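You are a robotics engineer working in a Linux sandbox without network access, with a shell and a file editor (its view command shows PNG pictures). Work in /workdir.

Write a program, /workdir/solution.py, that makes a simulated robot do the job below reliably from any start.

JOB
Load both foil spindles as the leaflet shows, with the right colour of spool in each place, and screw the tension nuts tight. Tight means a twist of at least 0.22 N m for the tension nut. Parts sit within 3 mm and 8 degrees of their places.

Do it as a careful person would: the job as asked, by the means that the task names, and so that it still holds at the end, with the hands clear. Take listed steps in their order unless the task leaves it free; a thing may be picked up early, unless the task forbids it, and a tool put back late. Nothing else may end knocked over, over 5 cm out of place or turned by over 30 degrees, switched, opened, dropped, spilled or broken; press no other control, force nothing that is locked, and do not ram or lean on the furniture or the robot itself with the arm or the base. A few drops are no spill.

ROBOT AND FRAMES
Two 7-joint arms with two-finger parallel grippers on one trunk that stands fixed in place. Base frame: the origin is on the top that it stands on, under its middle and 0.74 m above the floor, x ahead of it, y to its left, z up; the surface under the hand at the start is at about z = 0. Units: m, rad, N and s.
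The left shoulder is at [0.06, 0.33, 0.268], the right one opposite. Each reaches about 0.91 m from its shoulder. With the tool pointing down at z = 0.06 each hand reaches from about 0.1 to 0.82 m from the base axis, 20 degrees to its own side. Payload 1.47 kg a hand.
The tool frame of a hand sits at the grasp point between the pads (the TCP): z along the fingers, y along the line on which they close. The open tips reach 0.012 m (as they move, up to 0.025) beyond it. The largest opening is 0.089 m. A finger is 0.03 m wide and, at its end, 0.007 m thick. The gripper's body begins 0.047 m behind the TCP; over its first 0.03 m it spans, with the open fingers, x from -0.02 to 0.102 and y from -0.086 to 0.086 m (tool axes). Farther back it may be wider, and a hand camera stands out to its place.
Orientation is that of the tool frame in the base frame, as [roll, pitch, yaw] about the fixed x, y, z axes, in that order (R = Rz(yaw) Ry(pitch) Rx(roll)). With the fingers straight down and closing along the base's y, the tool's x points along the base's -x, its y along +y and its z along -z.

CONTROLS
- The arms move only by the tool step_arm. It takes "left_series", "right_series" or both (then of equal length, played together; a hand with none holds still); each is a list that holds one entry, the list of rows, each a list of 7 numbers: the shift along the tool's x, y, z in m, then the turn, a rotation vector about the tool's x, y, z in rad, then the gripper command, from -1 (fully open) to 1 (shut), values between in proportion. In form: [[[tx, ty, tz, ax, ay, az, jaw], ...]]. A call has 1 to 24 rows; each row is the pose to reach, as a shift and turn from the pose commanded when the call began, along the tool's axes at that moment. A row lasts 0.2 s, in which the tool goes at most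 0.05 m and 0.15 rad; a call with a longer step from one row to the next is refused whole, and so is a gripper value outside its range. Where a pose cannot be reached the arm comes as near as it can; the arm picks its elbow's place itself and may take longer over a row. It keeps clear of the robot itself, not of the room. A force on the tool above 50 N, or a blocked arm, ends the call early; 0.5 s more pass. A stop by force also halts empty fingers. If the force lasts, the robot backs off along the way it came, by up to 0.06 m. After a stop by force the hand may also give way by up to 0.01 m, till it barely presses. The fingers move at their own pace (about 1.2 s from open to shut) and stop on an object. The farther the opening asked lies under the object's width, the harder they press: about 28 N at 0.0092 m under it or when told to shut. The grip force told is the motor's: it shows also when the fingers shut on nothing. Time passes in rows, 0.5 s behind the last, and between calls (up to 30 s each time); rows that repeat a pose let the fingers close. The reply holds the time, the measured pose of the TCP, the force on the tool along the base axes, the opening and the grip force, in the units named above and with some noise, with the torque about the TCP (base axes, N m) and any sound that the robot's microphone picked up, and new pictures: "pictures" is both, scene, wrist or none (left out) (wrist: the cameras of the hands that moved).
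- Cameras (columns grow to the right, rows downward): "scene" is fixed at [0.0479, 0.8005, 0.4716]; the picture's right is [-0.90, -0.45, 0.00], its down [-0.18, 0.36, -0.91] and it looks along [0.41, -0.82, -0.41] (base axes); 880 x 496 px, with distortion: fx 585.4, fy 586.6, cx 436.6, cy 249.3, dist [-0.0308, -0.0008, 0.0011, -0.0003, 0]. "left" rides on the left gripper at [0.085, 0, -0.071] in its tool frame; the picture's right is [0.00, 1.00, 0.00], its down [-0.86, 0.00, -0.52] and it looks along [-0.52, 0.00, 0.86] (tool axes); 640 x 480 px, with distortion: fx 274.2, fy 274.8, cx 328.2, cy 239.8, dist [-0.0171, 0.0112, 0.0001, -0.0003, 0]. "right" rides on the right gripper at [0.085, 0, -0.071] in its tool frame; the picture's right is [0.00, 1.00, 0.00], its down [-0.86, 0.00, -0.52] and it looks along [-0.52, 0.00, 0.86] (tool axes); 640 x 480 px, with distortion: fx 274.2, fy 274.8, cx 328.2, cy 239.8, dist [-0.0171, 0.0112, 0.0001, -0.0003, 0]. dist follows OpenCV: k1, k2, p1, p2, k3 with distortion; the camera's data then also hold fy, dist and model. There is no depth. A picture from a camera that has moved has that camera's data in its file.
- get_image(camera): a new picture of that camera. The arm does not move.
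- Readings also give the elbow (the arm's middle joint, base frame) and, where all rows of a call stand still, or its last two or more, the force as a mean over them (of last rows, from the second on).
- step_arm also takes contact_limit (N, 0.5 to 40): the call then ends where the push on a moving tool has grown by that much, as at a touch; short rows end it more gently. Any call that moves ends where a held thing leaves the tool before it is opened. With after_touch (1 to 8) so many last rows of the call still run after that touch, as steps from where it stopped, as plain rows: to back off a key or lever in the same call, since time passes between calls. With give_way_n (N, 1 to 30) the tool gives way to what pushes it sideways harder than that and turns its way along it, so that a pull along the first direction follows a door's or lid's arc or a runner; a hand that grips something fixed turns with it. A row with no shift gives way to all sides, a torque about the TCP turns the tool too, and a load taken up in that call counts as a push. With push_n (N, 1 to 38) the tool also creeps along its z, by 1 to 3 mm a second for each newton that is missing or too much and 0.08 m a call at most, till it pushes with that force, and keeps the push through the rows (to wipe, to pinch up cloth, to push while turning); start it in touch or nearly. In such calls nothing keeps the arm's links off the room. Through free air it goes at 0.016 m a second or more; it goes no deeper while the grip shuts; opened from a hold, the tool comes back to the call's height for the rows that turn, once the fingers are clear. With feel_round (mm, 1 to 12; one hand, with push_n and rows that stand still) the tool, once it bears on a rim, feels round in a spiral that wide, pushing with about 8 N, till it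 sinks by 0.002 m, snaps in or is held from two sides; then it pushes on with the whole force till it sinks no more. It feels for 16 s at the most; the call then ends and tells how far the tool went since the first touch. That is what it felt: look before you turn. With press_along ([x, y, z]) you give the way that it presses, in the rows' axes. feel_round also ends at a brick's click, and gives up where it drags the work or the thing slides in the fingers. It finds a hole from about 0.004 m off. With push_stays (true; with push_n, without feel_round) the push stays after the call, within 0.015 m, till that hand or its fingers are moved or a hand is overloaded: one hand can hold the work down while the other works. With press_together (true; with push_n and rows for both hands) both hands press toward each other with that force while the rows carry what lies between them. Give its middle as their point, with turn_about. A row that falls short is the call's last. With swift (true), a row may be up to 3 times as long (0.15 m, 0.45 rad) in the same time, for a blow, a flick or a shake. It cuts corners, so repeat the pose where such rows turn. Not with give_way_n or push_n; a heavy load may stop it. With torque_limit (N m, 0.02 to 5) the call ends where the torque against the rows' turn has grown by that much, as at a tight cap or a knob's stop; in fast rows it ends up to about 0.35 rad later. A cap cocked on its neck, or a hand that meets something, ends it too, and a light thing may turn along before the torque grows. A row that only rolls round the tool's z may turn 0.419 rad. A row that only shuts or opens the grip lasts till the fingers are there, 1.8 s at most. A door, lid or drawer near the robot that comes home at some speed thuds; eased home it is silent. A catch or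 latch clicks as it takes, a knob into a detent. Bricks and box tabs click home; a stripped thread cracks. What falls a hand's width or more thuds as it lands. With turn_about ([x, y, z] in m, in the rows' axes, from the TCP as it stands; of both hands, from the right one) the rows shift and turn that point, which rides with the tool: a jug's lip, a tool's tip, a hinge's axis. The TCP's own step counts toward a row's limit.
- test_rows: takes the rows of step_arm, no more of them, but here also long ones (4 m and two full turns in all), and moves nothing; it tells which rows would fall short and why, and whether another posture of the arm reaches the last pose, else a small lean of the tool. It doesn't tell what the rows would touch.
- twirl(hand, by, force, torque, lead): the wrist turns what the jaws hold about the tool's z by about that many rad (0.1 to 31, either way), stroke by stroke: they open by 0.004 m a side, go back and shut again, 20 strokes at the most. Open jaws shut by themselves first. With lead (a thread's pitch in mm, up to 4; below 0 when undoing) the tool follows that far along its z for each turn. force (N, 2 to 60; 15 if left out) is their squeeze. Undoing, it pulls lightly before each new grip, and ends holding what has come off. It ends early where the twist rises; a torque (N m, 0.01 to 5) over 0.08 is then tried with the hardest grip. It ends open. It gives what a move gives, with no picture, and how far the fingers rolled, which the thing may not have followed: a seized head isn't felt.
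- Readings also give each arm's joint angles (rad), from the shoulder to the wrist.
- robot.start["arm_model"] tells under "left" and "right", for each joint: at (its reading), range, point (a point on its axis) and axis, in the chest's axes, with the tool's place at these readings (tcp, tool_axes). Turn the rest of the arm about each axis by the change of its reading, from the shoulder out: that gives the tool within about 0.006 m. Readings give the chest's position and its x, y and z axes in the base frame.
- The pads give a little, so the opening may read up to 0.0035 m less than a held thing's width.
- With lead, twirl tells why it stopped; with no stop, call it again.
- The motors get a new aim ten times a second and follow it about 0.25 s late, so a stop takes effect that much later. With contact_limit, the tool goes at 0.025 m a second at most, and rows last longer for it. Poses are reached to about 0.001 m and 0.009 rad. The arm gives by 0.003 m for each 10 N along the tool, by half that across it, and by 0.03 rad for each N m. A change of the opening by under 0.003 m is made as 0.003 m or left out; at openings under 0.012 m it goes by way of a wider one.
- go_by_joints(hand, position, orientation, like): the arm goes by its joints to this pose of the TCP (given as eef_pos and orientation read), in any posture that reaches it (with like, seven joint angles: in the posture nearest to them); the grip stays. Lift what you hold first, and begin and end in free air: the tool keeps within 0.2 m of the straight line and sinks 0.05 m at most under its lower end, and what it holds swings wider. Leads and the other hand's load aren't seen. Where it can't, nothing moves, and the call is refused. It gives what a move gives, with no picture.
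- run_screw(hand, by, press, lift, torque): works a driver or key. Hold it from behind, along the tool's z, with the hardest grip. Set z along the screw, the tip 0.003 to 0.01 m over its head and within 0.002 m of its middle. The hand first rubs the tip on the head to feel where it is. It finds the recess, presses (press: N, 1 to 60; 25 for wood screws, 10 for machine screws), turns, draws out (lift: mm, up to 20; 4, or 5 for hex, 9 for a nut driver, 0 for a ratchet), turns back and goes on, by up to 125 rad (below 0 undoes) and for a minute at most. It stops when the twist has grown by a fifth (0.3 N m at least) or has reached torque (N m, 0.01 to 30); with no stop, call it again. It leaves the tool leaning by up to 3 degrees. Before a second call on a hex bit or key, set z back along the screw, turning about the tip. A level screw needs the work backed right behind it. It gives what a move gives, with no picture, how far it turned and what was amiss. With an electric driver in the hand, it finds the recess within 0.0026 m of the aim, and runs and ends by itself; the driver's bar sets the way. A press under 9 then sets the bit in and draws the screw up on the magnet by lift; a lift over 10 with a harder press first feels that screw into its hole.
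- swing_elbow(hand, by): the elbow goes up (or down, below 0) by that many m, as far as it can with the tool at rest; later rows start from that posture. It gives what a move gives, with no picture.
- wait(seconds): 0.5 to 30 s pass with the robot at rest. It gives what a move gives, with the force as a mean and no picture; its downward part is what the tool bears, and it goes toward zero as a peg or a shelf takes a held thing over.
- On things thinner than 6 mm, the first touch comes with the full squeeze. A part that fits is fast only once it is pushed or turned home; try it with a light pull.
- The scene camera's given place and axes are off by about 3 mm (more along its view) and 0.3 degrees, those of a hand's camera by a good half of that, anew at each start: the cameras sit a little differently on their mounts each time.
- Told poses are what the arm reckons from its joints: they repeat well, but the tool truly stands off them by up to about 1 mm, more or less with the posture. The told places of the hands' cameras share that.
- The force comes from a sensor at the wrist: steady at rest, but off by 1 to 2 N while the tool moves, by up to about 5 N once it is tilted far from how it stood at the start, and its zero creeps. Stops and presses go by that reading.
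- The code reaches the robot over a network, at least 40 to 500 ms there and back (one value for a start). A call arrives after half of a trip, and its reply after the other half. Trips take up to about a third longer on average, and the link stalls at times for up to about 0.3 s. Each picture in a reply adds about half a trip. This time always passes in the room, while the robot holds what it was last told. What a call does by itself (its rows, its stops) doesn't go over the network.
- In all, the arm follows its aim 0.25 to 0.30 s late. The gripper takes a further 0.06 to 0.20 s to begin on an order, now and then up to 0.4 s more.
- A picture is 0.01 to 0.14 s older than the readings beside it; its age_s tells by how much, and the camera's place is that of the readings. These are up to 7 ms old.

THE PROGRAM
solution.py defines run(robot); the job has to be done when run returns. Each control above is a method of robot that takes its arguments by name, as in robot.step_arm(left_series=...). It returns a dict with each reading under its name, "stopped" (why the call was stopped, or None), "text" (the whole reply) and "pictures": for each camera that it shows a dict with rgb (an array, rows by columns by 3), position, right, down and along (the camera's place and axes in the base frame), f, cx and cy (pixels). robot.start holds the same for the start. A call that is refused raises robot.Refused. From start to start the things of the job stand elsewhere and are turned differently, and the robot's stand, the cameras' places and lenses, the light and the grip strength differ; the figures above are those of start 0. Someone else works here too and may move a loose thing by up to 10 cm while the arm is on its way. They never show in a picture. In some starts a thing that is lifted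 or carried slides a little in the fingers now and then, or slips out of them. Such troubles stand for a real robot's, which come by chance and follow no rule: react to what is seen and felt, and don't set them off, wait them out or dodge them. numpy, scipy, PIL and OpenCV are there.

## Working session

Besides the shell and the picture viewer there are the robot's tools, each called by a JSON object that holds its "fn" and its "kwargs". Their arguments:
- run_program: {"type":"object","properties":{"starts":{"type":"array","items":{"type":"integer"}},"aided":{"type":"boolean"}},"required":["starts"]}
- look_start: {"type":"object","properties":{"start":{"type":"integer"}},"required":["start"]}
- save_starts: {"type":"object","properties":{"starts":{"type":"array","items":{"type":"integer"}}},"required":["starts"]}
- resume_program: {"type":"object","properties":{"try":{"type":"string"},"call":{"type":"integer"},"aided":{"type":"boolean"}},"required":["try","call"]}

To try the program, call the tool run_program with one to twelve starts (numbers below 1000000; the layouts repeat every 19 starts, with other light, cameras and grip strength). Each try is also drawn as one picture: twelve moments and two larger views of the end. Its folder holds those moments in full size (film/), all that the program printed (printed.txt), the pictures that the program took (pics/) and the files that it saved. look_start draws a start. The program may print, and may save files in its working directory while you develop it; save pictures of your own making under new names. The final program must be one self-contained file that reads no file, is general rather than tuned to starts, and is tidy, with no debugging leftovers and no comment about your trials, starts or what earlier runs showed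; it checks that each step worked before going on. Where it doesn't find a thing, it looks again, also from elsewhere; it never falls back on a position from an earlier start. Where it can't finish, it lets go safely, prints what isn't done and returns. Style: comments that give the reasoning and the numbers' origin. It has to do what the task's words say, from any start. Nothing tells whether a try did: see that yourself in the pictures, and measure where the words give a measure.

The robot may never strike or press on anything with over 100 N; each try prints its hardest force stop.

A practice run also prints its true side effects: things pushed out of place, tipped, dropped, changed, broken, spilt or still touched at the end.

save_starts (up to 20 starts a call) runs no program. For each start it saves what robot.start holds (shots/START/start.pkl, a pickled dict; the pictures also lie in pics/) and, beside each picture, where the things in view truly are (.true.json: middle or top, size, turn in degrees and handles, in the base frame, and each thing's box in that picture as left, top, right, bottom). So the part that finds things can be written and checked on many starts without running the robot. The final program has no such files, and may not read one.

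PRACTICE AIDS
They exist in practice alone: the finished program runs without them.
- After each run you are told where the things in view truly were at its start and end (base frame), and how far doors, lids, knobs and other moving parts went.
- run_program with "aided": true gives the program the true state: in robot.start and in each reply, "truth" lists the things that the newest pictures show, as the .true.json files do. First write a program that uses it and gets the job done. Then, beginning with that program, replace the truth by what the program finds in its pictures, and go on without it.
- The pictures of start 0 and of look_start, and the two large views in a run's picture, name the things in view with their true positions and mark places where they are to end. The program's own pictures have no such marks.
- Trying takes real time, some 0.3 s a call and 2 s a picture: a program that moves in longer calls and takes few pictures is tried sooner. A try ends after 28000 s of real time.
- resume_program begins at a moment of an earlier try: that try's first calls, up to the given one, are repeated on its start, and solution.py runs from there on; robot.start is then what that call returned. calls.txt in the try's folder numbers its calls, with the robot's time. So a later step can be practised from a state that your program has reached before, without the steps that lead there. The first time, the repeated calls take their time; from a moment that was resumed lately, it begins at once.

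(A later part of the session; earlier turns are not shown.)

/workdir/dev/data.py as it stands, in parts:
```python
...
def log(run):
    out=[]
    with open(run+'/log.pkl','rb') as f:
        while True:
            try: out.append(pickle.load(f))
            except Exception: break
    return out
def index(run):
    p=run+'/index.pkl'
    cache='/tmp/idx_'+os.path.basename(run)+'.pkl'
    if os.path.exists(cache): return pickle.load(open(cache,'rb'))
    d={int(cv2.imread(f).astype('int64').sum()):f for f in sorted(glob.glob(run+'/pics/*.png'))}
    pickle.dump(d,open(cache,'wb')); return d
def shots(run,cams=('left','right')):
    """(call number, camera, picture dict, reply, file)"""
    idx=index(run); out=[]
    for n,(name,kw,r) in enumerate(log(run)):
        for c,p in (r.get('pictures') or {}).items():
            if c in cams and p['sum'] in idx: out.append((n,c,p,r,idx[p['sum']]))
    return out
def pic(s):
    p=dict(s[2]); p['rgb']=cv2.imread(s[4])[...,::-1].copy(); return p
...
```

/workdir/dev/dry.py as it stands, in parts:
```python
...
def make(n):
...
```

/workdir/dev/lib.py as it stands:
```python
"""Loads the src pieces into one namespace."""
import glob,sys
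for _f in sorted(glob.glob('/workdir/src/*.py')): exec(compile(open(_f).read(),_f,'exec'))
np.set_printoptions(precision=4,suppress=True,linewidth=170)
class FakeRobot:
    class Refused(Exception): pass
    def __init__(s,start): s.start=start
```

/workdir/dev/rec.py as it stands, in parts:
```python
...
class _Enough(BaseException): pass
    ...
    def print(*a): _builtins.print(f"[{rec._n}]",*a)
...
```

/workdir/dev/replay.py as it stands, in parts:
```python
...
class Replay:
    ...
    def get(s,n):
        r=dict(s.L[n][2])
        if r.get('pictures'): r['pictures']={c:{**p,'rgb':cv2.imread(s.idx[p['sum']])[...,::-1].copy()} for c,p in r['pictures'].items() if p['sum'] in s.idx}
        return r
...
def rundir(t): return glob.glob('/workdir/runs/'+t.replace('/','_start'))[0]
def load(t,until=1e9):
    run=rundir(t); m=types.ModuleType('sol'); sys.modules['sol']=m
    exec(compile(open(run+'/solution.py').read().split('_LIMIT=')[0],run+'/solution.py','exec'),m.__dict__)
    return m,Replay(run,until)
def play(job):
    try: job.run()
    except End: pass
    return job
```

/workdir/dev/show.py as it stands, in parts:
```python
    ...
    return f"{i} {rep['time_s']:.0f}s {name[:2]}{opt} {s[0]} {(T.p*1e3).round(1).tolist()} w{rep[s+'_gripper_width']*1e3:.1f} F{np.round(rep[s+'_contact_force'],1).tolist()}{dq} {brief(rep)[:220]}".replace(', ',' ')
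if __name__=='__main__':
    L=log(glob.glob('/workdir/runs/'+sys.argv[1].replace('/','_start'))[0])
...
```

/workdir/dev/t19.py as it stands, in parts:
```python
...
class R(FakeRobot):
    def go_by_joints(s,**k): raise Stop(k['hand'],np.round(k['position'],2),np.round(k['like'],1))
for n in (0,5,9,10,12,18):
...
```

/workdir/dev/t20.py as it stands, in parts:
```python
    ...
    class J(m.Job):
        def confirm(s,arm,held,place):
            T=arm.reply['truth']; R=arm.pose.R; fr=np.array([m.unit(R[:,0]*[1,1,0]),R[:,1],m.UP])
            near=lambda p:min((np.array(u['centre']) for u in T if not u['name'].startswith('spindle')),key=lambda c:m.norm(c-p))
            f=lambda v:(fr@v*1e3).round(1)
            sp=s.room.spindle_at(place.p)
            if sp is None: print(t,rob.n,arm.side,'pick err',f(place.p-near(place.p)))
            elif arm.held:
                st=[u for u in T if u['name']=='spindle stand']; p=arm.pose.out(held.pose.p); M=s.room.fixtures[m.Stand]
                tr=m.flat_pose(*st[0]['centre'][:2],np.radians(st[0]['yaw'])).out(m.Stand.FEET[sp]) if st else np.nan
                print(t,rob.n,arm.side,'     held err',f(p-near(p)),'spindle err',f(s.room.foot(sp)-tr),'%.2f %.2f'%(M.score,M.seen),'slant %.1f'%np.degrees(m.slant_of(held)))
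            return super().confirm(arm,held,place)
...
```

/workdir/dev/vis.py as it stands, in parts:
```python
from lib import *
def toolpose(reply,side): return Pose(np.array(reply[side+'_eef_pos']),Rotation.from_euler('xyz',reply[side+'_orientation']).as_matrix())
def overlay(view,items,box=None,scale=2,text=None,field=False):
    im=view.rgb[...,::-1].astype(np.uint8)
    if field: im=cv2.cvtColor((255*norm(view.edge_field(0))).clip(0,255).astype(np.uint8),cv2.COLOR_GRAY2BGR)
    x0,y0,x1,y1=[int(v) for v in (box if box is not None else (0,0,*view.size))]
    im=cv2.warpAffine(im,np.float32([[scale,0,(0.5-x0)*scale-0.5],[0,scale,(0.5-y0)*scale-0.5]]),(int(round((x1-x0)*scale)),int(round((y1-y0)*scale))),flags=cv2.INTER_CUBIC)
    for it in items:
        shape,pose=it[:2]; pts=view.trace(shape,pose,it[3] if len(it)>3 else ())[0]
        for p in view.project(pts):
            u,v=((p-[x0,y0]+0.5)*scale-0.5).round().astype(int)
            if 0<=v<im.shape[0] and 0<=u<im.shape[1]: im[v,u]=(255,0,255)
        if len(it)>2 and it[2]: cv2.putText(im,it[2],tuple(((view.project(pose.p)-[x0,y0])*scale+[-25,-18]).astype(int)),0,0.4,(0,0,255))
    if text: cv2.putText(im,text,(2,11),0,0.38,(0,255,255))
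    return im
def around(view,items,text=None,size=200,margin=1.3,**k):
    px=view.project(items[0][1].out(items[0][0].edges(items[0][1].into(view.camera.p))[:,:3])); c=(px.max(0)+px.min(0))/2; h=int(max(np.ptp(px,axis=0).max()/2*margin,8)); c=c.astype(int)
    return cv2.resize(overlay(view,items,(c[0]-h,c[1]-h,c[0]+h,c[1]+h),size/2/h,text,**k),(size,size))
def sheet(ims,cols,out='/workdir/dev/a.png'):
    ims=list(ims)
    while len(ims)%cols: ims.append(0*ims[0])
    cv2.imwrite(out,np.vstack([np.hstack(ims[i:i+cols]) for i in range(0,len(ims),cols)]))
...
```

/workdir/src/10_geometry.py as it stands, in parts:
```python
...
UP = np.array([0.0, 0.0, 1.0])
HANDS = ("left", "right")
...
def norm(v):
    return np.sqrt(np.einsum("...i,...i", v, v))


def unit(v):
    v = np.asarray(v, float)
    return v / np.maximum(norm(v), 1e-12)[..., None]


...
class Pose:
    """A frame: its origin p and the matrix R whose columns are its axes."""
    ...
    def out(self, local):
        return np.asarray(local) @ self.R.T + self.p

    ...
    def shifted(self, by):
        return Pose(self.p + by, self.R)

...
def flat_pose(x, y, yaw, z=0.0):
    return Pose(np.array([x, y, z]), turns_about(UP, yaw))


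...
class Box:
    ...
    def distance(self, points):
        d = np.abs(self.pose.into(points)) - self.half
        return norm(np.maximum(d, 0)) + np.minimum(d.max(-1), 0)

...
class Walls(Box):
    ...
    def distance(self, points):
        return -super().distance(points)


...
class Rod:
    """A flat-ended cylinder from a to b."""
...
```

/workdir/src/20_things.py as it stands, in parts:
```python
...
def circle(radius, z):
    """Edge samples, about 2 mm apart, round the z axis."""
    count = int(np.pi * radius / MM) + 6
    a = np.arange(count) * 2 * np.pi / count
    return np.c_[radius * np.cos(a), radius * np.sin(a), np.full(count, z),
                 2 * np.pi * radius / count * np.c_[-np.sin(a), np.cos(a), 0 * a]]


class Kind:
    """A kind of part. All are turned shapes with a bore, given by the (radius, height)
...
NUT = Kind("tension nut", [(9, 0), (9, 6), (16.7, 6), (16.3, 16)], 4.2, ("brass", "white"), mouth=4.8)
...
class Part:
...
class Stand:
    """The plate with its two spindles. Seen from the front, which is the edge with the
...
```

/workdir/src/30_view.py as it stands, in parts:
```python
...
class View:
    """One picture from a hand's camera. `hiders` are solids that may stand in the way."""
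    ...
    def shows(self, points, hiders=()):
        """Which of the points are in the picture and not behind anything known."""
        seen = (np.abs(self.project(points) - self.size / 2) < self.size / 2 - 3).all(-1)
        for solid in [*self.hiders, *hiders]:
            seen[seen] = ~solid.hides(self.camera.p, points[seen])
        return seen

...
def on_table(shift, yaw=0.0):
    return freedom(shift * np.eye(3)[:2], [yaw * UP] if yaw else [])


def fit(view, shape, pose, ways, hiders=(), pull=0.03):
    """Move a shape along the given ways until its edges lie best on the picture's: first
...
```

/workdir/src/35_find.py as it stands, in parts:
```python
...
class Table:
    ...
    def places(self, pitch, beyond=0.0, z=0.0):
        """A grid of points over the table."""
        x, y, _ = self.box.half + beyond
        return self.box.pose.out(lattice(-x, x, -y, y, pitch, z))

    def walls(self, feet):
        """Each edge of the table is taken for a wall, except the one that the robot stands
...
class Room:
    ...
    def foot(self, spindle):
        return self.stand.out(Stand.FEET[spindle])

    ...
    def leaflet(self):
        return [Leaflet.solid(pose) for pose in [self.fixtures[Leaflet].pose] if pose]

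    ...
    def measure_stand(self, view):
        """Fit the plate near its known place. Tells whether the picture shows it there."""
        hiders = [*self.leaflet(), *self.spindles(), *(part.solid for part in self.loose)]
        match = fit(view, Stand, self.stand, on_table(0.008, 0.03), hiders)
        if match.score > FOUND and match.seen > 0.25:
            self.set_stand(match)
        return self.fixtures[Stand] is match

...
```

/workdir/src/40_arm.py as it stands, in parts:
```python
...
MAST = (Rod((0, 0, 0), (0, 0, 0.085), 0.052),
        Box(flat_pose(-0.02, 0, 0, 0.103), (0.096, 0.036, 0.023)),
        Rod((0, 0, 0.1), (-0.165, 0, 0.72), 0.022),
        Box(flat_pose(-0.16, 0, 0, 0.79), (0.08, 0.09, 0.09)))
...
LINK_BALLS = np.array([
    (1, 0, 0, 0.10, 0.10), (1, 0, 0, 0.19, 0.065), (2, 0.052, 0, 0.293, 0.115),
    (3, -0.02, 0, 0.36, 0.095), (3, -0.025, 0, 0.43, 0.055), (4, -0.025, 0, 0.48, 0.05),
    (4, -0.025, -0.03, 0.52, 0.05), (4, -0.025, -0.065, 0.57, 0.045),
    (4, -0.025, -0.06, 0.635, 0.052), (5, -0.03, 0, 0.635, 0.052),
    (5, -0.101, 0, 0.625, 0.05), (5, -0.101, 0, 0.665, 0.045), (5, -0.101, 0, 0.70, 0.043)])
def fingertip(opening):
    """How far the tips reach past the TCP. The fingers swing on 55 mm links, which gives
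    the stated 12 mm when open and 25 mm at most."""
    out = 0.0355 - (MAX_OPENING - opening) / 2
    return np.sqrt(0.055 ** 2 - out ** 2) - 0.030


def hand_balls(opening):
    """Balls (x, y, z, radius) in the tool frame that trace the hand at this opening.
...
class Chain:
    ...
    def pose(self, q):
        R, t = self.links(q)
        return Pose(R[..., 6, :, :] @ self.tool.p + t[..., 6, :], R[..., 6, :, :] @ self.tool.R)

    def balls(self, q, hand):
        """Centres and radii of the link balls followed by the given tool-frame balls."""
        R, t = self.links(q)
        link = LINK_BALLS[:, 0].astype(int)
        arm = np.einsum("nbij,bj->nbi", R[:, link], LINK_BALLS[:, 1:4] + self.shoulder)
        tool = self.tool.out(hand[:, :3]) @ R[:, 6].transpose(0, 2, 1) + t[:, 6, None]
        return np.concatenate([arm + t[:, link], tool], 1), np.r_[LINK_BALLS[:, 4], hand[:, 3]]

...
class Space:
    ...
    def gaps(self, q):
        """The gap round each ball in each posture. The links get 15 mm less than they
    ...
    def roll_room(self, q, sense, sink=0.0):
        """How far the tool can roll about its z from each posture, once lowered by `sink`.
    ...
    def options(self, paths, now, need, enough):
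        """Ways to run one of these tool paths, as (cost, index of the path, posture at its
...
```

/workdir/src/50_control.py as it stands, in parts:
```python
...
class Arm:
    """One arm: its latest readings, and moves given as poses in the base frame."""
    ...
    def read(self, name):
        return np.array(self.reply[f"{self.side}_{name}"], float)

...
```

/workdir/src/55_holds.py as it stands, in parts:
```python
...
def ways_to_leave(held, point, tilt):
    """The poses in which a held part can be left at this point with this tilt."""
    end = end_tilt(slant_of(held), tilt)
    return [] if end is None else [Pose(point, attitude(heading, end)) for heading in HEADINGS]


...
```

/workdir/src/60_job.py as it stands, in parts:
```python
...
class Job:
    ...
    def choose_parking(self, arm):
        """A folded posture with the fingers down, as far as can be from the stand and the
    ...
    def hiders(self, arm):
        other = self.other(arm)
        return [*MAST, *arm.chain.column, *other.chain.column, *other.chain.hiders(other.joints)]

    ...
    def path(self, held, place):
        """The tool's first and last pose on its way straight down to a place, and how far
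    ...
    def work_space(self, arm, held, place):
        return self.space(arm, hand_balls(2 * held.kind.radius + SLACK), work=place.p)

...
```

```bash
cd /workdir/dev; sed -i "s/key=lambda c:m.norm(c-p))/key=lambda c:m.norm(c-p),default=np.nan)/" t20.py; python3 t20.py 014/57 014/61 014/66 014/69
```

```text
014/57 11 left pick err [nan nan nan]
014/57 18 left      held err [nan nan nan] spindle err [nan nan nan] 0.58 0.77 slant 34.9
014/57 29 right pick err [nan nan nan]
014/57 36 right      held err [nan nan nan] spindle err [nan nan nan] 0.64 0.60 slant 35.3
014/57 44 right pick err [nan nan nan]
    left [ 84.9   2.  -69.1] 3 [[1, -2, 1], [1, -2, 1], [0, -3, 2]]
    right [ 87.6  -1.6 -72. ] 5 [[1, -4, 1], [0, -5, 0], [-1, -2, 2], [0, -2, 0], [-1, -4, 0]]
014/61 13 right pick err [nan nan nan]
014/61 22 right pick err [nan nan nan]
brake disc on the left spindle: the brake disc needs another grip
014/61 28 right pick err [nan nan nan]
014/61 35 right      held err [nan nan nan] spindle err [nan nan nan] 0.68 0.37 slant 34.8
    left [ 84.3  -3.1 -71. ] 2 [[0, -3, -1], [-1, -4, 0]]
    right [ 86.1   1.1 -72.5] 5 [[0, -3, -1], [-1, -3, 1], [0, -4, 1], [0, -3, 0], [0, -3, 1]]
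014/66 14 right pick err [nan nan nan]
014/66 21 right      held err [nan nan nan] spindle err [nan nan nan] 0.67 0.53 slant 34.8
014/66 30 right pick err [nan nan nan]
brake disc on the right spindle: the right arm did not reach its posture
014/66 41 right pick err [nan nan nan]
    left [ 85.3   0.6 -70.9] 3 [[-1, -4, -2], [3, -2, -1], [-1, -3, -1]]
    right [ 86.2   0.3 -72.2] 4 [[-1, -3, 1], [1, -3, 0], [0, -2, 1], [1, -2, -1]]
014/69 12 left pick err [nan nan nan]
014/69 19 left      held err [nan nan nan] spindle err [nan nan nan] 0.62 0.59 slant 34.8
014/69 31 right pick err [nan nan nan]
014/69 37 right      held err [nan nan nan] spindle err [nan nan nan] 0.72 0.52 slant 36.9
    left [ 86.6   1.2 -74.9] 4 [[0, -4, 1], [0, -3, 1], [-2, -3, 1], [0, -4, -1]]
    right [ 85.7  -1.1 -69.5] 4 [[-1, -4, 1], [0, -3, 0], [-1, -3, 0], [0, -4, 1]]
```

```bash
cd /workdir/dev; rm -f a.png; cat > t20.py <<'E'
from replay import *
import vis
ims=[]
for t in sys.argv[1:]:
    m,rob=load(t)
    class J(m.Job):
        def look(s,arm):
            b=arm.held and arm.held.pose; v=s.v=super().look(arm)
            if b:
                d=arm.pose.R@(arm.held.pose.p-b.p); R=arm.pose.R; fr=np.array([m.unit(R[:,0]*[1,1,0]),R[:,1],m.UP])
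                print(t,rob.n,'prior',(b.p*1e3).round(1),'moved (ahead,y,up)',(fr@d*1e3).round(1),'ahead',fr[0].round(2), 'truth',len(arm.reply.get('truth',[])))
                ims.append(vis.around(m.View(arm.reply['pictures'][arm.side],v.camera,v.hiders[:-1]),[(arm.held.kind,arm.pose@arm.held.pose)],size=400))
                s.room.measure_stand(v) if 0 else None
                mm=m.fit(v,m.Stand,s.room.stand,m.on_table(0.008,0.03)); im=vis.overlay(v,[(m.Stand,mm.pose)],(128,0,528,400),1); ims.append(im)
            return v
    j=play(J(rob))
vis.sheet(ims[:12],4)
E
python3 t20.py 014/57 014/61 014/66 014/69
```

```text
014/57 18 prior [-12.1   0.   22.1] moved (ahead,y,up) [-0.   0.  -0.1] ahead [-0.87 -0.5   0.  ] truth 0
014/57 36 prior [-11.6  -0.   22. ] moved (ahead,y,up) [ 0.1  0.  -1. ] ahead [0.5  0.87 0.  ] truth 0
014/61 22 prior [-12.5  -0.   21.8] moved (ahead,y,up) [-0.1  0.1 -0.9] ahead [-0.87  0.5   0.  ] truth 0
brake disc on the left spindle: the brake disc needs another grip
014/61 35 prior [-12.4  -0.   22.1] moved (ahead,y,up) [ 0.   0.  -0.7] ahead [-0.97 -0.26  0.  ] truth 0
014/66 21 prior [-12.2   0.   21.7] moved (ahead,y,up) [-0.4 -0.1 -2.2] ahead [0.71 0.71 0.  ] truth 0
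brake disc on the right spindle: the right arm did not reach its posture
014/66 41 prior [-12.7  -0.   22.3] moved (ahead,y,up) [ 0.1 -0.1 -1.2] ahead [-1. -0.  0.] truth 0
014/69 19 prior [-11.7  -0.   22.2] moved (ahead,y,up) [-0.3 -0.  -1.3] ahead [-0.5  -0.87  0.  ] truth 0
014/69 37 prior [-12.1  -0.   22.6] moved (ahead,y,up) [-0.1 -0.1 -0.5] ahead [ 0.5  -0.87  0.  ] truth 0
```

View /workdir/dev/a.png

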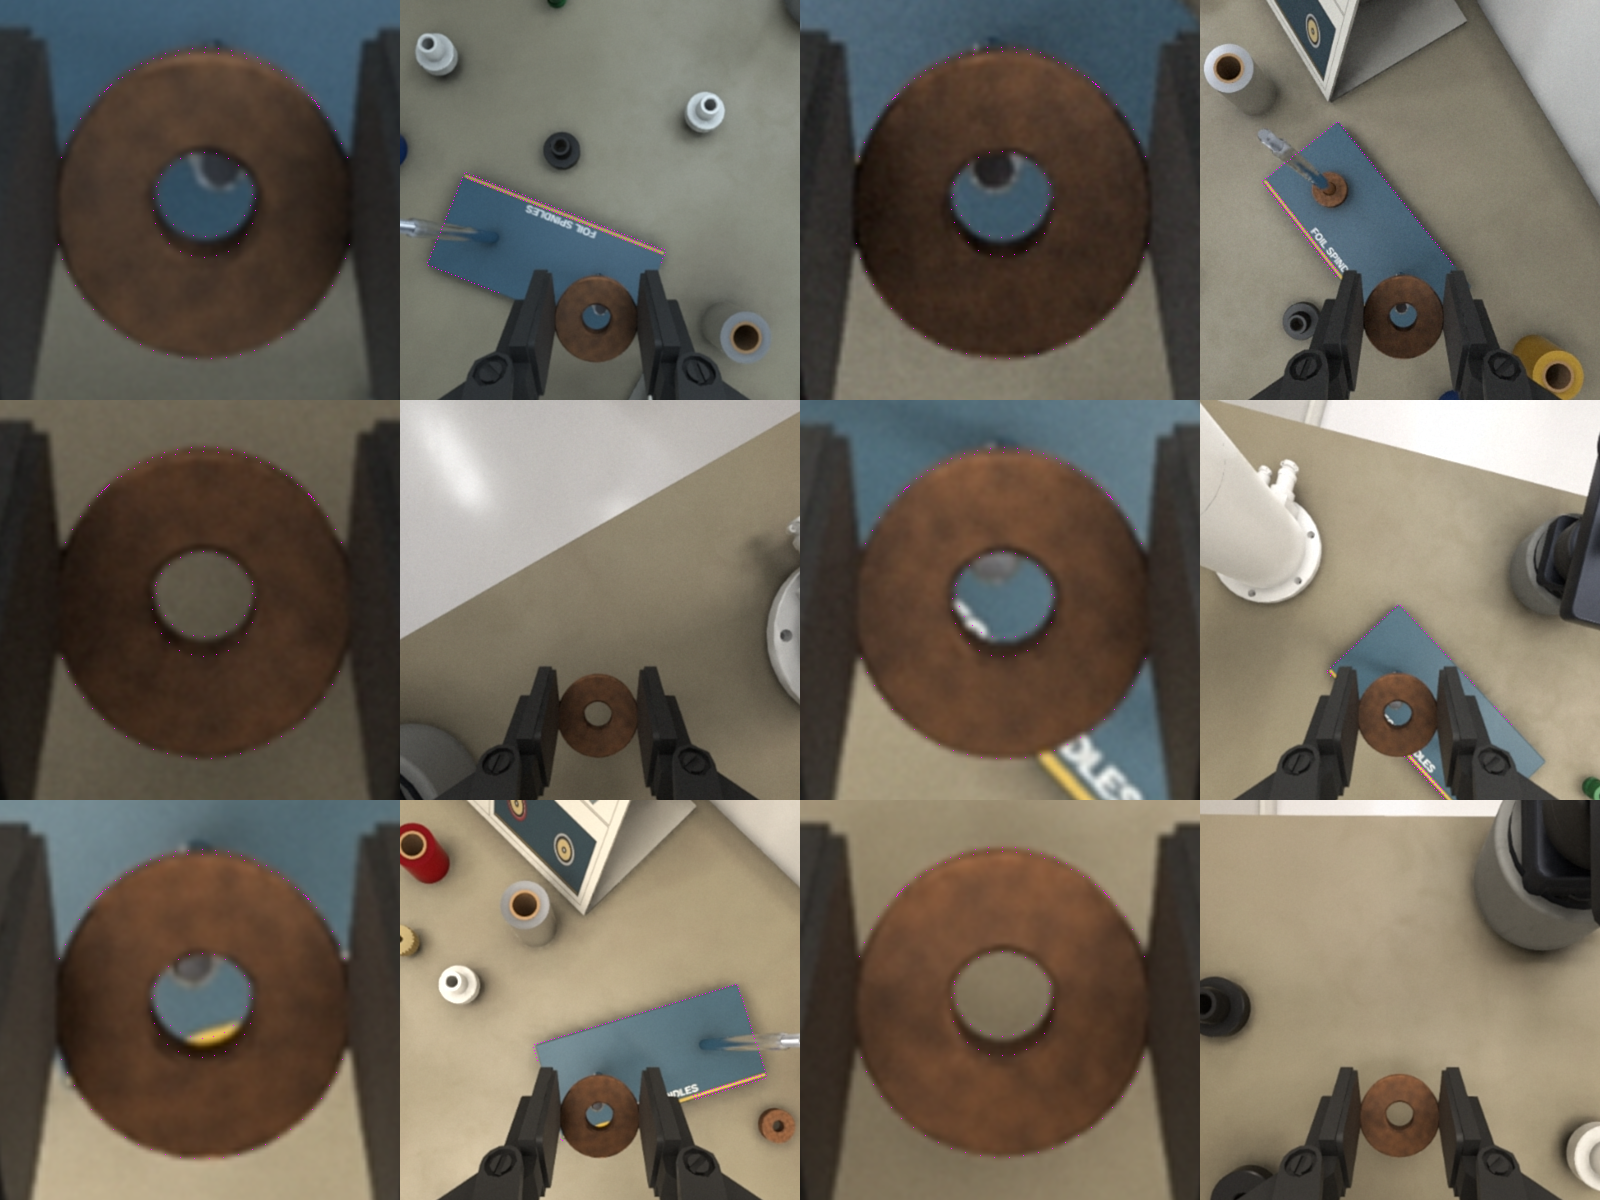

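```bash
cd /workdir/dev; rm -f a.png; cat > t21.py <<'E'
from replay import *
import vis,pickle
ims=[]
class Tip:
    @staticmethod
    def edges(eye): return np.r_[vis.circle(0.004,0),vis.circle(0.006,-0.017)]
for t in sys.argv[1:]:
    m,rob=load(t)
    class J(m.Job):
        def seated(s,arm,seat):
            r=super().seated(arm,seat); v=s.look(arm)
            for sp in (seat.spindle,1-seat.spindle):
                P=m.Pose(s.room.foot(sp)+0.169*m.UP,np.eye(3))
                if v.shows(P.p[None])[0]: ims.append(vis.around(v,[(Tip,P)],size=300,margin=2.5))
            return r
    j=play(J(rob))
# older run: pictures after each release
run=rundir('006/2'); S=[s for s in shots(run) if s[1]+'_eef_pos' in s[3] and s[3][s[1]+'_eef_pos'][2]>0.2 and s[3][s[1]+'_grip_force']<3 and s[0]>5]
for s in S[1:]:
    v=vis.View(pic(s)); T=vis.toolpose(s[3],s[1]); st=vis.flat_pose(.444,-.035,np.radians(-86)); f=min(st.out(vis.Stand.FEET),key=lambda f:vis.norm((f-T.p)[:2]))
    ims.append(vis.around(v,[(Tip,vis.Pose(f+0.169*vis.UP,np.eye(3)))],size=300,margin=2.5))
print(len(ims)); vis.sheet(ims[:20],5)
E
python3 t21.py 014/57 014/66 014/69
```

```text
brake disc on the right spindle: the right arm did not reach its postureTraceback (most recent call last):
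  File "/workdir/dev/t21.py", line 18, in <module>
    run=rundir('006/2'); S=[s for s in shots(run) if s[1]+'_eef_pos' in s[3] and s[3][s[1]+'_eef_pos'][2]>0.2 and s[3][s[1]+'_grip_force']<3 and s[0]>5]
                                       ~~~~~^^^^^
  File "/workdir/dev/data.py", line 18, in shots
    for n,(name,kw,r) in enumerate(log(run)):
                                   ~~~^^^^^
  File "/workdir/dev/data.py", line 4, in log
    with open(run+'/log.pkl','rb') as f:
         ~~~~^^^^^^^^^^^^^^^^^^^^^
FileNotFoundError: [Errno 2] No such file or directory: '/workdir/runs/006_start2/log.pkl'
```

View /workdir/dev/a.png

```text
The path /workdir/dev/a.png does not exist. Please provide a valid path.
```

```bash
cd /workdir/dev; rm -f a.png; ls ../runs/006_start2/pics | wc -l; f=$(ls ../runs/006_start2/pics/*right.json | head -8 | tail -1); echo $f; cat $f | tr -d ' \n'; python3 - <<'E'
s=open('t21.py').read(); a=s.index("run=rundir('006/2')"); b=s.index("print(len(ims))")
open('t21.py','w').write(s[:a]+'''st=vis.flat_pose(.444,-.035,np.radians(-86))
for f in sorted(glob.glob(rundir('006/2')+'/pics/*t.json')):
    if 'true' in f: continue
    p=json.load(open(f)); p['rgb']=cv2.imread(f[:-4]+'png')[...,::-1]; v=vis.View(p); tool=v.camera.out([0,0.06,0.13]); foot=min(st.out(vis.Stand.FEET),key=lambda f:vis.norm((f-tool)[:2]))
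    if vis.norm((foot-tool)[:2])<0.04 and tool[2]>0.2: ims.append(vis.around(v,[(Tip,vis.Pose(foot+0.169*vis.UP,np.eye(3)))],size=300,margin=2.5))
'''+s[b:])
E
python3 t21.py 014/57 014/66 014/69
```

```text
48
../runs/006_start2/pics/182_right.json
{"position":[0.4388,0.1097,0.3061],"right":[1.0,-0.0011,-0.0006],"down":[-0.0007,-0.856,0.517],"along":[-0.0011,-0.517,-0.856],"f":274.2,"cx":328.2,"cy":239.8,"fy":274.8,"dist":[-0.0171,0.0112,0.0001,-0.0003,0],"model":"radial","age_s":0.048}brake disc on the right spindle: the right arm did not reach its posture
12
```

View /workdir/dev/a.png

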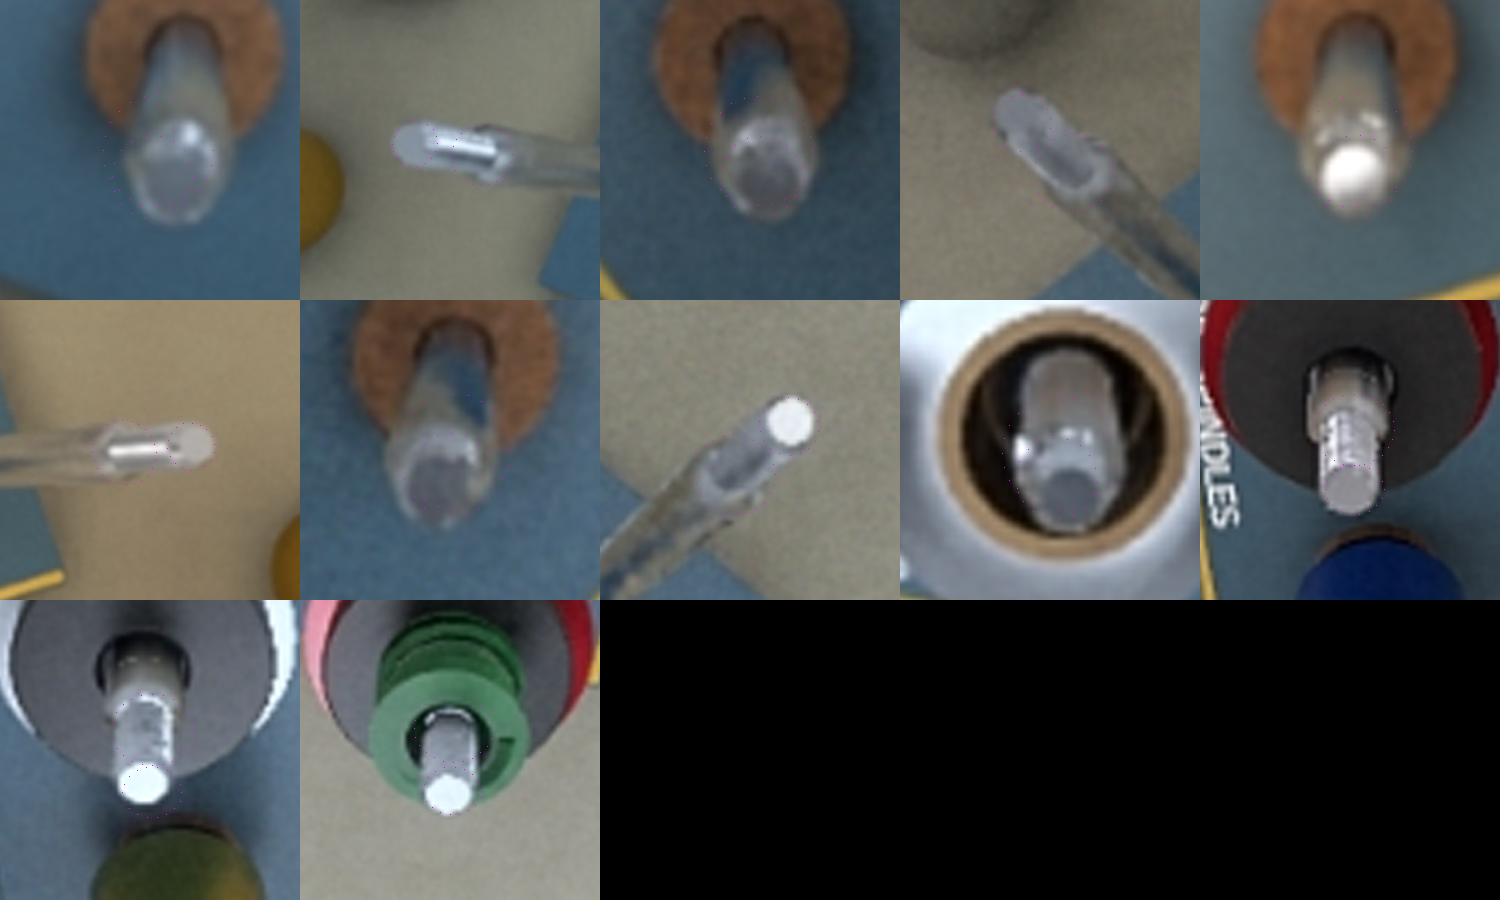

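```bash
cd /workdir/dev; rm -f a.png; python3 - <<'E'
s=open('t21.py').read()
s=s.replace("ims.append(vis.around(v,[(Tip,P)],size=300,margin=2.5))","one(v,P)").replace("ims.append(vis.around(v,[(Tip,vis.Pose(foot+0.169*vis.UP,np.eye(3)))],size=300,margin=2.5))","one(v,vis.Pose(foot+0.169*vis.UP,np.eye(3)))")
s=s.replace("for t in sys","""STUD=vis.Kind('stud',[(6,0),(6,13),(4,16),(4,33)],0,(),mouth=3.4)
def one(v,P):
    P=vis.Pose(P.p-0.0165*vis.UP,P.R); rng=np.random.default_rng(0)
    M=[vis.fit(v,STUD,P.shifted(np.r_[rng.uniform(-.002,.002,2),0]*(k>0)),vis.on_table(0.0045)) for k in range(4)]
    ims.append(vis.around(v,[(STUD,M[0].pose)],'%.2f %s %.2f'%(M[0].score,((M[0].pose.p-P.p)[:2]*1e3).round(1),np.ptp([m.pose.p for m in M],axis=0).max()*1e3),size=300,margin=1.5))
for t in sys""").replace("ims[:20],5","ims,4")
open('t21.py','w').write(s)
s=open('vis.py').read().replace("im[v,u]=(255,0,255)","im[v:v+1+(scale>3),u:u+1+(scale>3)]=(255,0,255)"); open('vis.py','w').write(s)
E
python3 t21.py 014/57 014/66 014/69
```

```text
brake disc on the right spindle: the right arm did not reach its posture
12
```

View /workdir/dev/a.png

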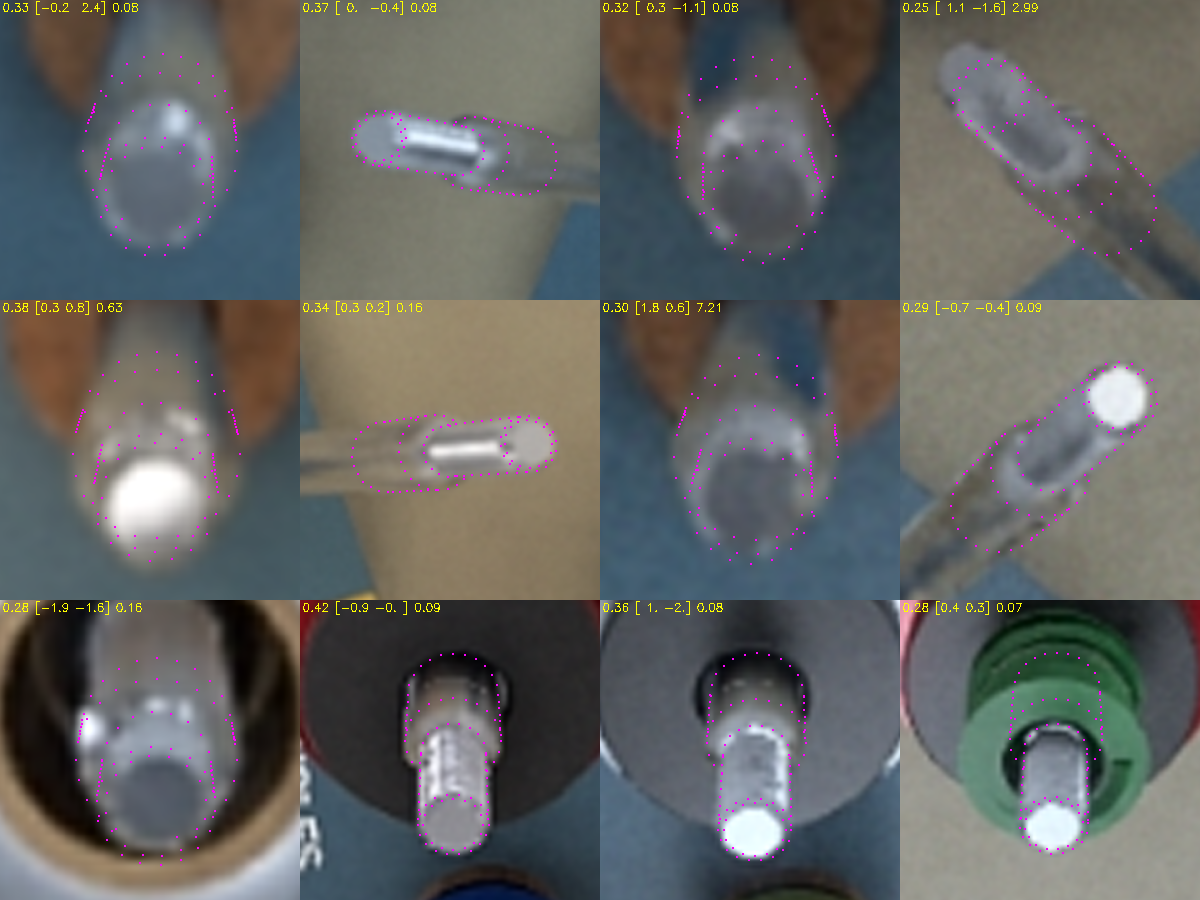

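```bash
cd /workdir/dev; cat > t22.py <<'E'
from vis import *
from replay import *
L=log(rundir('014/66')); A=[Arm(FakeRobot(L[0][2]),s) for s in HANDS]
r=L[36][2]; q0=np.array(r['right_joint angles']); print(q0, r['left_joint angles'],r['left_eef_pos'])
for n in (37,38,39):
    q=np.array(L[n][1]['like']); print(q,L[n][1]['position']); print(A[1].chain.pose(np.linspace(q0,q,7)).p.T)
print([l for l in L[23][2]['text'].split('\n') if 'stopped' in l]); print(L[24][2]['text'][-500:]); print([k for k in L[24][2] if k not in L[0][2]])
E
python3 t22.py
```

```text
[ 1.508 -0.344 -0.476  2.236  0.452  0.012  0.047] [-0.963, -0.546, -0.021, 1.796, -0.01, 1.892, 0.014] [0.2053, 0.5565, 0.48]
[ 1.7799  0.1792 -0.3858  2.6087 -0.0339 -0.2068  0.1457] [0.15165462792721235, 0.15455836045389953, 0.09060434093250502]
[[0.3953 0.3595 0.3199 0.278  0.235  0.1924 0.1517]
 [0.1284 0.1617 0.1837 0.1942 0.1928 0.1795 0.1546]
 [0.4838 0.4169 0.3491 0.2815 0.2151 0.151  0.0906]]
[ 1.7799  0.1792 -0.3858  2.6087 -0.0339 -0.2068  0.1457] [0.15165462792721235, 0.15455836045389953, 0.09060434093250502]
[[0.3953 0.3595 0.3199 0.278  0.235  0.1924 0.1517]
 [0.1284 0.1617 0.1837 0.1942 0.1928 0.1795 0.1546]
 [0.4838 0.4169 0.3491 0.2815 0.2151 0.151  0.0906]]
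[ 1.7799  0.1792 -0.3858  2.6087 -0.0339 -0.2068  0.1457] [0.15165462792721235, 0.15455836045389953, 0.09060434093250502]
[[0.3953 0.3595 0.3199 0.278  0.235  0.1924 0.1517]
 [0.1284 0.1617 0.1837 0.1942 0.1928 0.1795 0.1546]
 [0.4838 0.4169 0.3491 0.2815 0.2151 0.151  0.0906]]
["stopped in row 10 (right hand): the force on the tool changed by as much as was asked; the commanded pose now lies on the row's line, as far along as the tool got"]
tact_force: [-0.1, 0.1, -0.1]
right_mean force: [0.94, -1.03, 0.69]
right_moment: [-0.01, -0.01, -0.01]
right_gripper_width: 0.0375
right_grip_force: 27.9
right_joint angles: [0.922, 0.206, -0.155, 2.599, -0.124, -0.278, 0.124]
right_elbow: [0.133, -0.2471, 0.544]
right joints allow a turn about the tool's z of: [5.061, -5.061]
the right tool went since the first touch: [0.0, -0.001, -0.005]
chest position: [0.0001, -0.0001, 0.2681]
chest axes: [[1.0, 0.0, 0.0], [0.0, 1.0, 0.0], [0.0, 0.0, 1.0]]
['left_mean force', 'right_mean force', "right joints allow a turn about the tool's z of", 'the right tool went since the first touch']
```

```bash
cd /workdir/dev; cat > t22.py <<'E'
from vis import *
from replay import *
def report(A,side,q,qo,w):
    a,o=(A[0],A[1]) if side=='left' else (A[1],A[0]); H=hand_balls(w); C,r=a.chain.balls(q[None],H); C=C[0]; n=len(LINK_BALLS); out={}
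    def put(k,g,first=0): g=g[first:]; out[k]=(round(g.min()*1e3),int(g.argmin())+first)
    put('mast',np.min([s.distance(C) for s in MAST],0)-r); put('owncol',np.min([s.distance(C) for s in a.chain.column],0)-r,6); put('ownsh',norm(C-a.chain.shoulder)-.11-r,6)
    sh=o.chain.shoulder; put('ocol',np.min([s.distance(C) for s in (*o.chain.column,Rod(sh-.09*UP,sh+.06*UP,.13))],0)-r)
    F,fr=o.chain.balls(qo[None],hand_balls(.089)); put('oarm',(norm(C[:,None]-F[0])-fr).min(1)-r)
    for i in (0,1,4,5,6,7): put('b%d'%i,norm(C-C[i])-r[i]-r,n if i>1 else 8)
    return out
if __name__=='__main__':
  best={}
  for run in sorted(glob.glob('/workdir/runs/'+sys.argv[1]+'_*')):
    L=log(run); A=[Arm(FakeRobot(L[0][2]),s) for s in HANDS]; last=L[0][2]; prev=None
    for i,(n,kw,rep) in enumerate(L):
        if n=='go_by_joints':
            s=kw['hand']; o=report(A,s,np.array(kw['like']),np.array(last[HANDS[s=='left']+'_joint angles']),last[s+'_gripper_width'])
            if 'refused' in rep:
                if o!=prev: print(run[-11:],i,'REF',np.round(last[s+'_joint angles'],2),np.round(kw['like'],2),{k:v for k,v in o.items() if v[0]<70})
                prev=o
            else:
                for k,v in o.items(): best[k]=min(best.get(k,v),v)
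        if 'refused' not in rep: last=rep
  print('least accepted',best)
E
python3 t22.py 014
```

```text
014_start66 37 REF [ 1.51 -0.34 -0.48  2.24  0.45  0.01  0.05] [ 1.78  0.18 -0.39  2.61 -0.03 -0.21  0.15] {'mast': (44, 28), 'ocol': (27, 30)}
least accepted {'mast': (32, 26), 'owncol': (83, 7), 'ownsh': (32, 7), 'ocol': (22, 58), 'oarm': (76, 50), 'b0': (87, 8), 'b1': (175, 8), 'b4': (131, 52), 'b5': (106, 48), 'b6': (86, 48), 'b7': (66, 66)}
```

```bash
cd /workdir/dev; cat > t23.py <<'E'
from dry import *
for n in (36,22,29,26):
    sim,job=make(n); job.doubt=0.05; job.parking={a:job.choose_parking(a) for a in job.arms}; job.room.loose=[]
    held = Part(NUT, Pose(np.array([0, 0, fingertip(2 * NUT.radius) - 0.005]), np.diag([1.0, -1, -1])))
    for sp in (0,1):
        pt=job.room.foot(sp)+0.171*UP; places=ways_to_leave(held,pt,0); paths=[job.path(held,p)[0] for p in places]
        for arm in job.arms:
            S=job.work_space(arm,held,places[0]); o=S.options(paths,arm.joints,-0.1,0.016)
            if not o: print(n,sp,arm.side,'unreachable'); continue
            q=np.array([x[2] for x in o]); g=S.gaps(q); k=g.min(1).argmax()
            print(n,sp,pt.round(2),arm.side,'wall %.3f leaf %.3f'%(job.room.table.walls([a.chain.shoulder for a in job.arms]).distance(pt),job.room.leaflet()[0].distance(pt)),'best gap %.3f ball %d'%(g[k].min(),g[k].argmin()),q[k].round(1),'stroke',(S.roll_room(q,1,.025)+S.roll_room(q,-1,.025)).max().round(1))
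E
python3 t23.py
```

```text
36 0 [ 0.14 -0.17  0.17] left wall 0.523 leaf 0.410 best gap -0.032 ball 10 [ 0.5  0.2  0.9  1.9 -0.2  1.1 -1.8] stroke 0.0
36 0 [ 0.14 -0.17  0.17] right wall 0.523 leaf 0.410 best gap 0.017 ball 26 [-0.1 -0.8  0.7  2.6 -2.6 -1.3  1.5] stroke 0.8
36 1 [ 0.26 -0.17  0.17] left wall 0.436 leaf 0.327 best gap 0.062 ball 52 [ 0.1  0.7  1.4  1.7 -0.7  1.3  0.1] stroke 6.2
36 1 [ 0.26 -0.17  0.17] right wall 0.436 leaf 0.327 best gap 0.077 ball 6 [ 0.9 -0.8 -0.2  2.7 -0.1  1.2 -2.1] stroke 7.0
22 0 [ 0.11 -0.15  0.17] left wall 0.538 leaf 0.378 best gap -0.093 ball 10 [ 2.7  0.2 -1.2  2.   0.2  1.1  2.4] stroke 0.0
22 0 [ 0.11 -0.15  0.17] right wall 0.538 leaf 0.378 best gap 0.020 ball 26 [ 1.8 -1.2 -0.3  2.8 -0.3  1.5 -0.4] stroke 2.4
22 1 [ 0.23 -0.14  0.17] left wall 0.417 leaf 0.282 best gap -0.003 ball 10 [ 0.   0.4  1.3  1.9 -0.4  1.1 -2.7] stroke 6.2
22 1 [ 0.23 -0.14  0.17] right wall 0.417 leaf 0.282 best gap 0.085 ball 6 [ 1.3 -0.9 -0.4  2.7 -0.3  1.3  0.4] stroke 7.0
29 0 [ 0.28 -0.09  0.17] left wall 0.292 leaf 0.184 best gap 0.024 ball 9 [ 0.7  0.6  0.8  1.4  2.7 -1.3 -0.2] stroke 5.0
29 0 [ 0.28 -0.09  0.17] right wall 0.292 leaf 0.184 best gap 0.106 ball 13 [ 0.8 -0.5  0.1  2.5  0.   1.1  0. ] stroke 6.6
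29 1 [ 0.19 -0.17  0.17] left wall 0.297 leaf 0.270 best gap -0.073 ball 10 [ 0.2  1.   1.7  1.8 -1.   1.6 -2.2] stroke 0.0
29 1 [ 0.19 -0.17  0.17] right wall 0.297 leaf 0.270 best gap 0.043 ball 27 [-0.5 -0.8  0.8  2.5 -2.6 -1.3  1.6] stroke 3.6
26 0 [ 0.51 -0.2   0.17] left wall 0.188 leaf 0.258 best gap 0.077 ball 3 [ 0.9  1.1  0.1  0.4 -0.   1.6 -1.5] stroke 6.0
26 0 [ 0.51 -0.2   0.17] right wall 0.188 leaf 0.258 best gap 0.105 ball 13 [-1.3 -0.1  1.6  2.1  0.1  1.1  2.1] stroke 6.6
26 1 [ 0.55 -0.09  0.17] left wall 0.148 leaf 0.139 best gap 0.083 ball 10 [ 0.7  0.6  0.1  1.2 -0.   1.3 -2.7] stroke 6.2
26 1 [ 0.55 -0.09  0.17] right wall 0.148 leaf 0.139 best gap 0.083 ball 10 [-0.5  0.6  1.3  1.7 -0.6  1.3 -2.8] stroke 6.4
```

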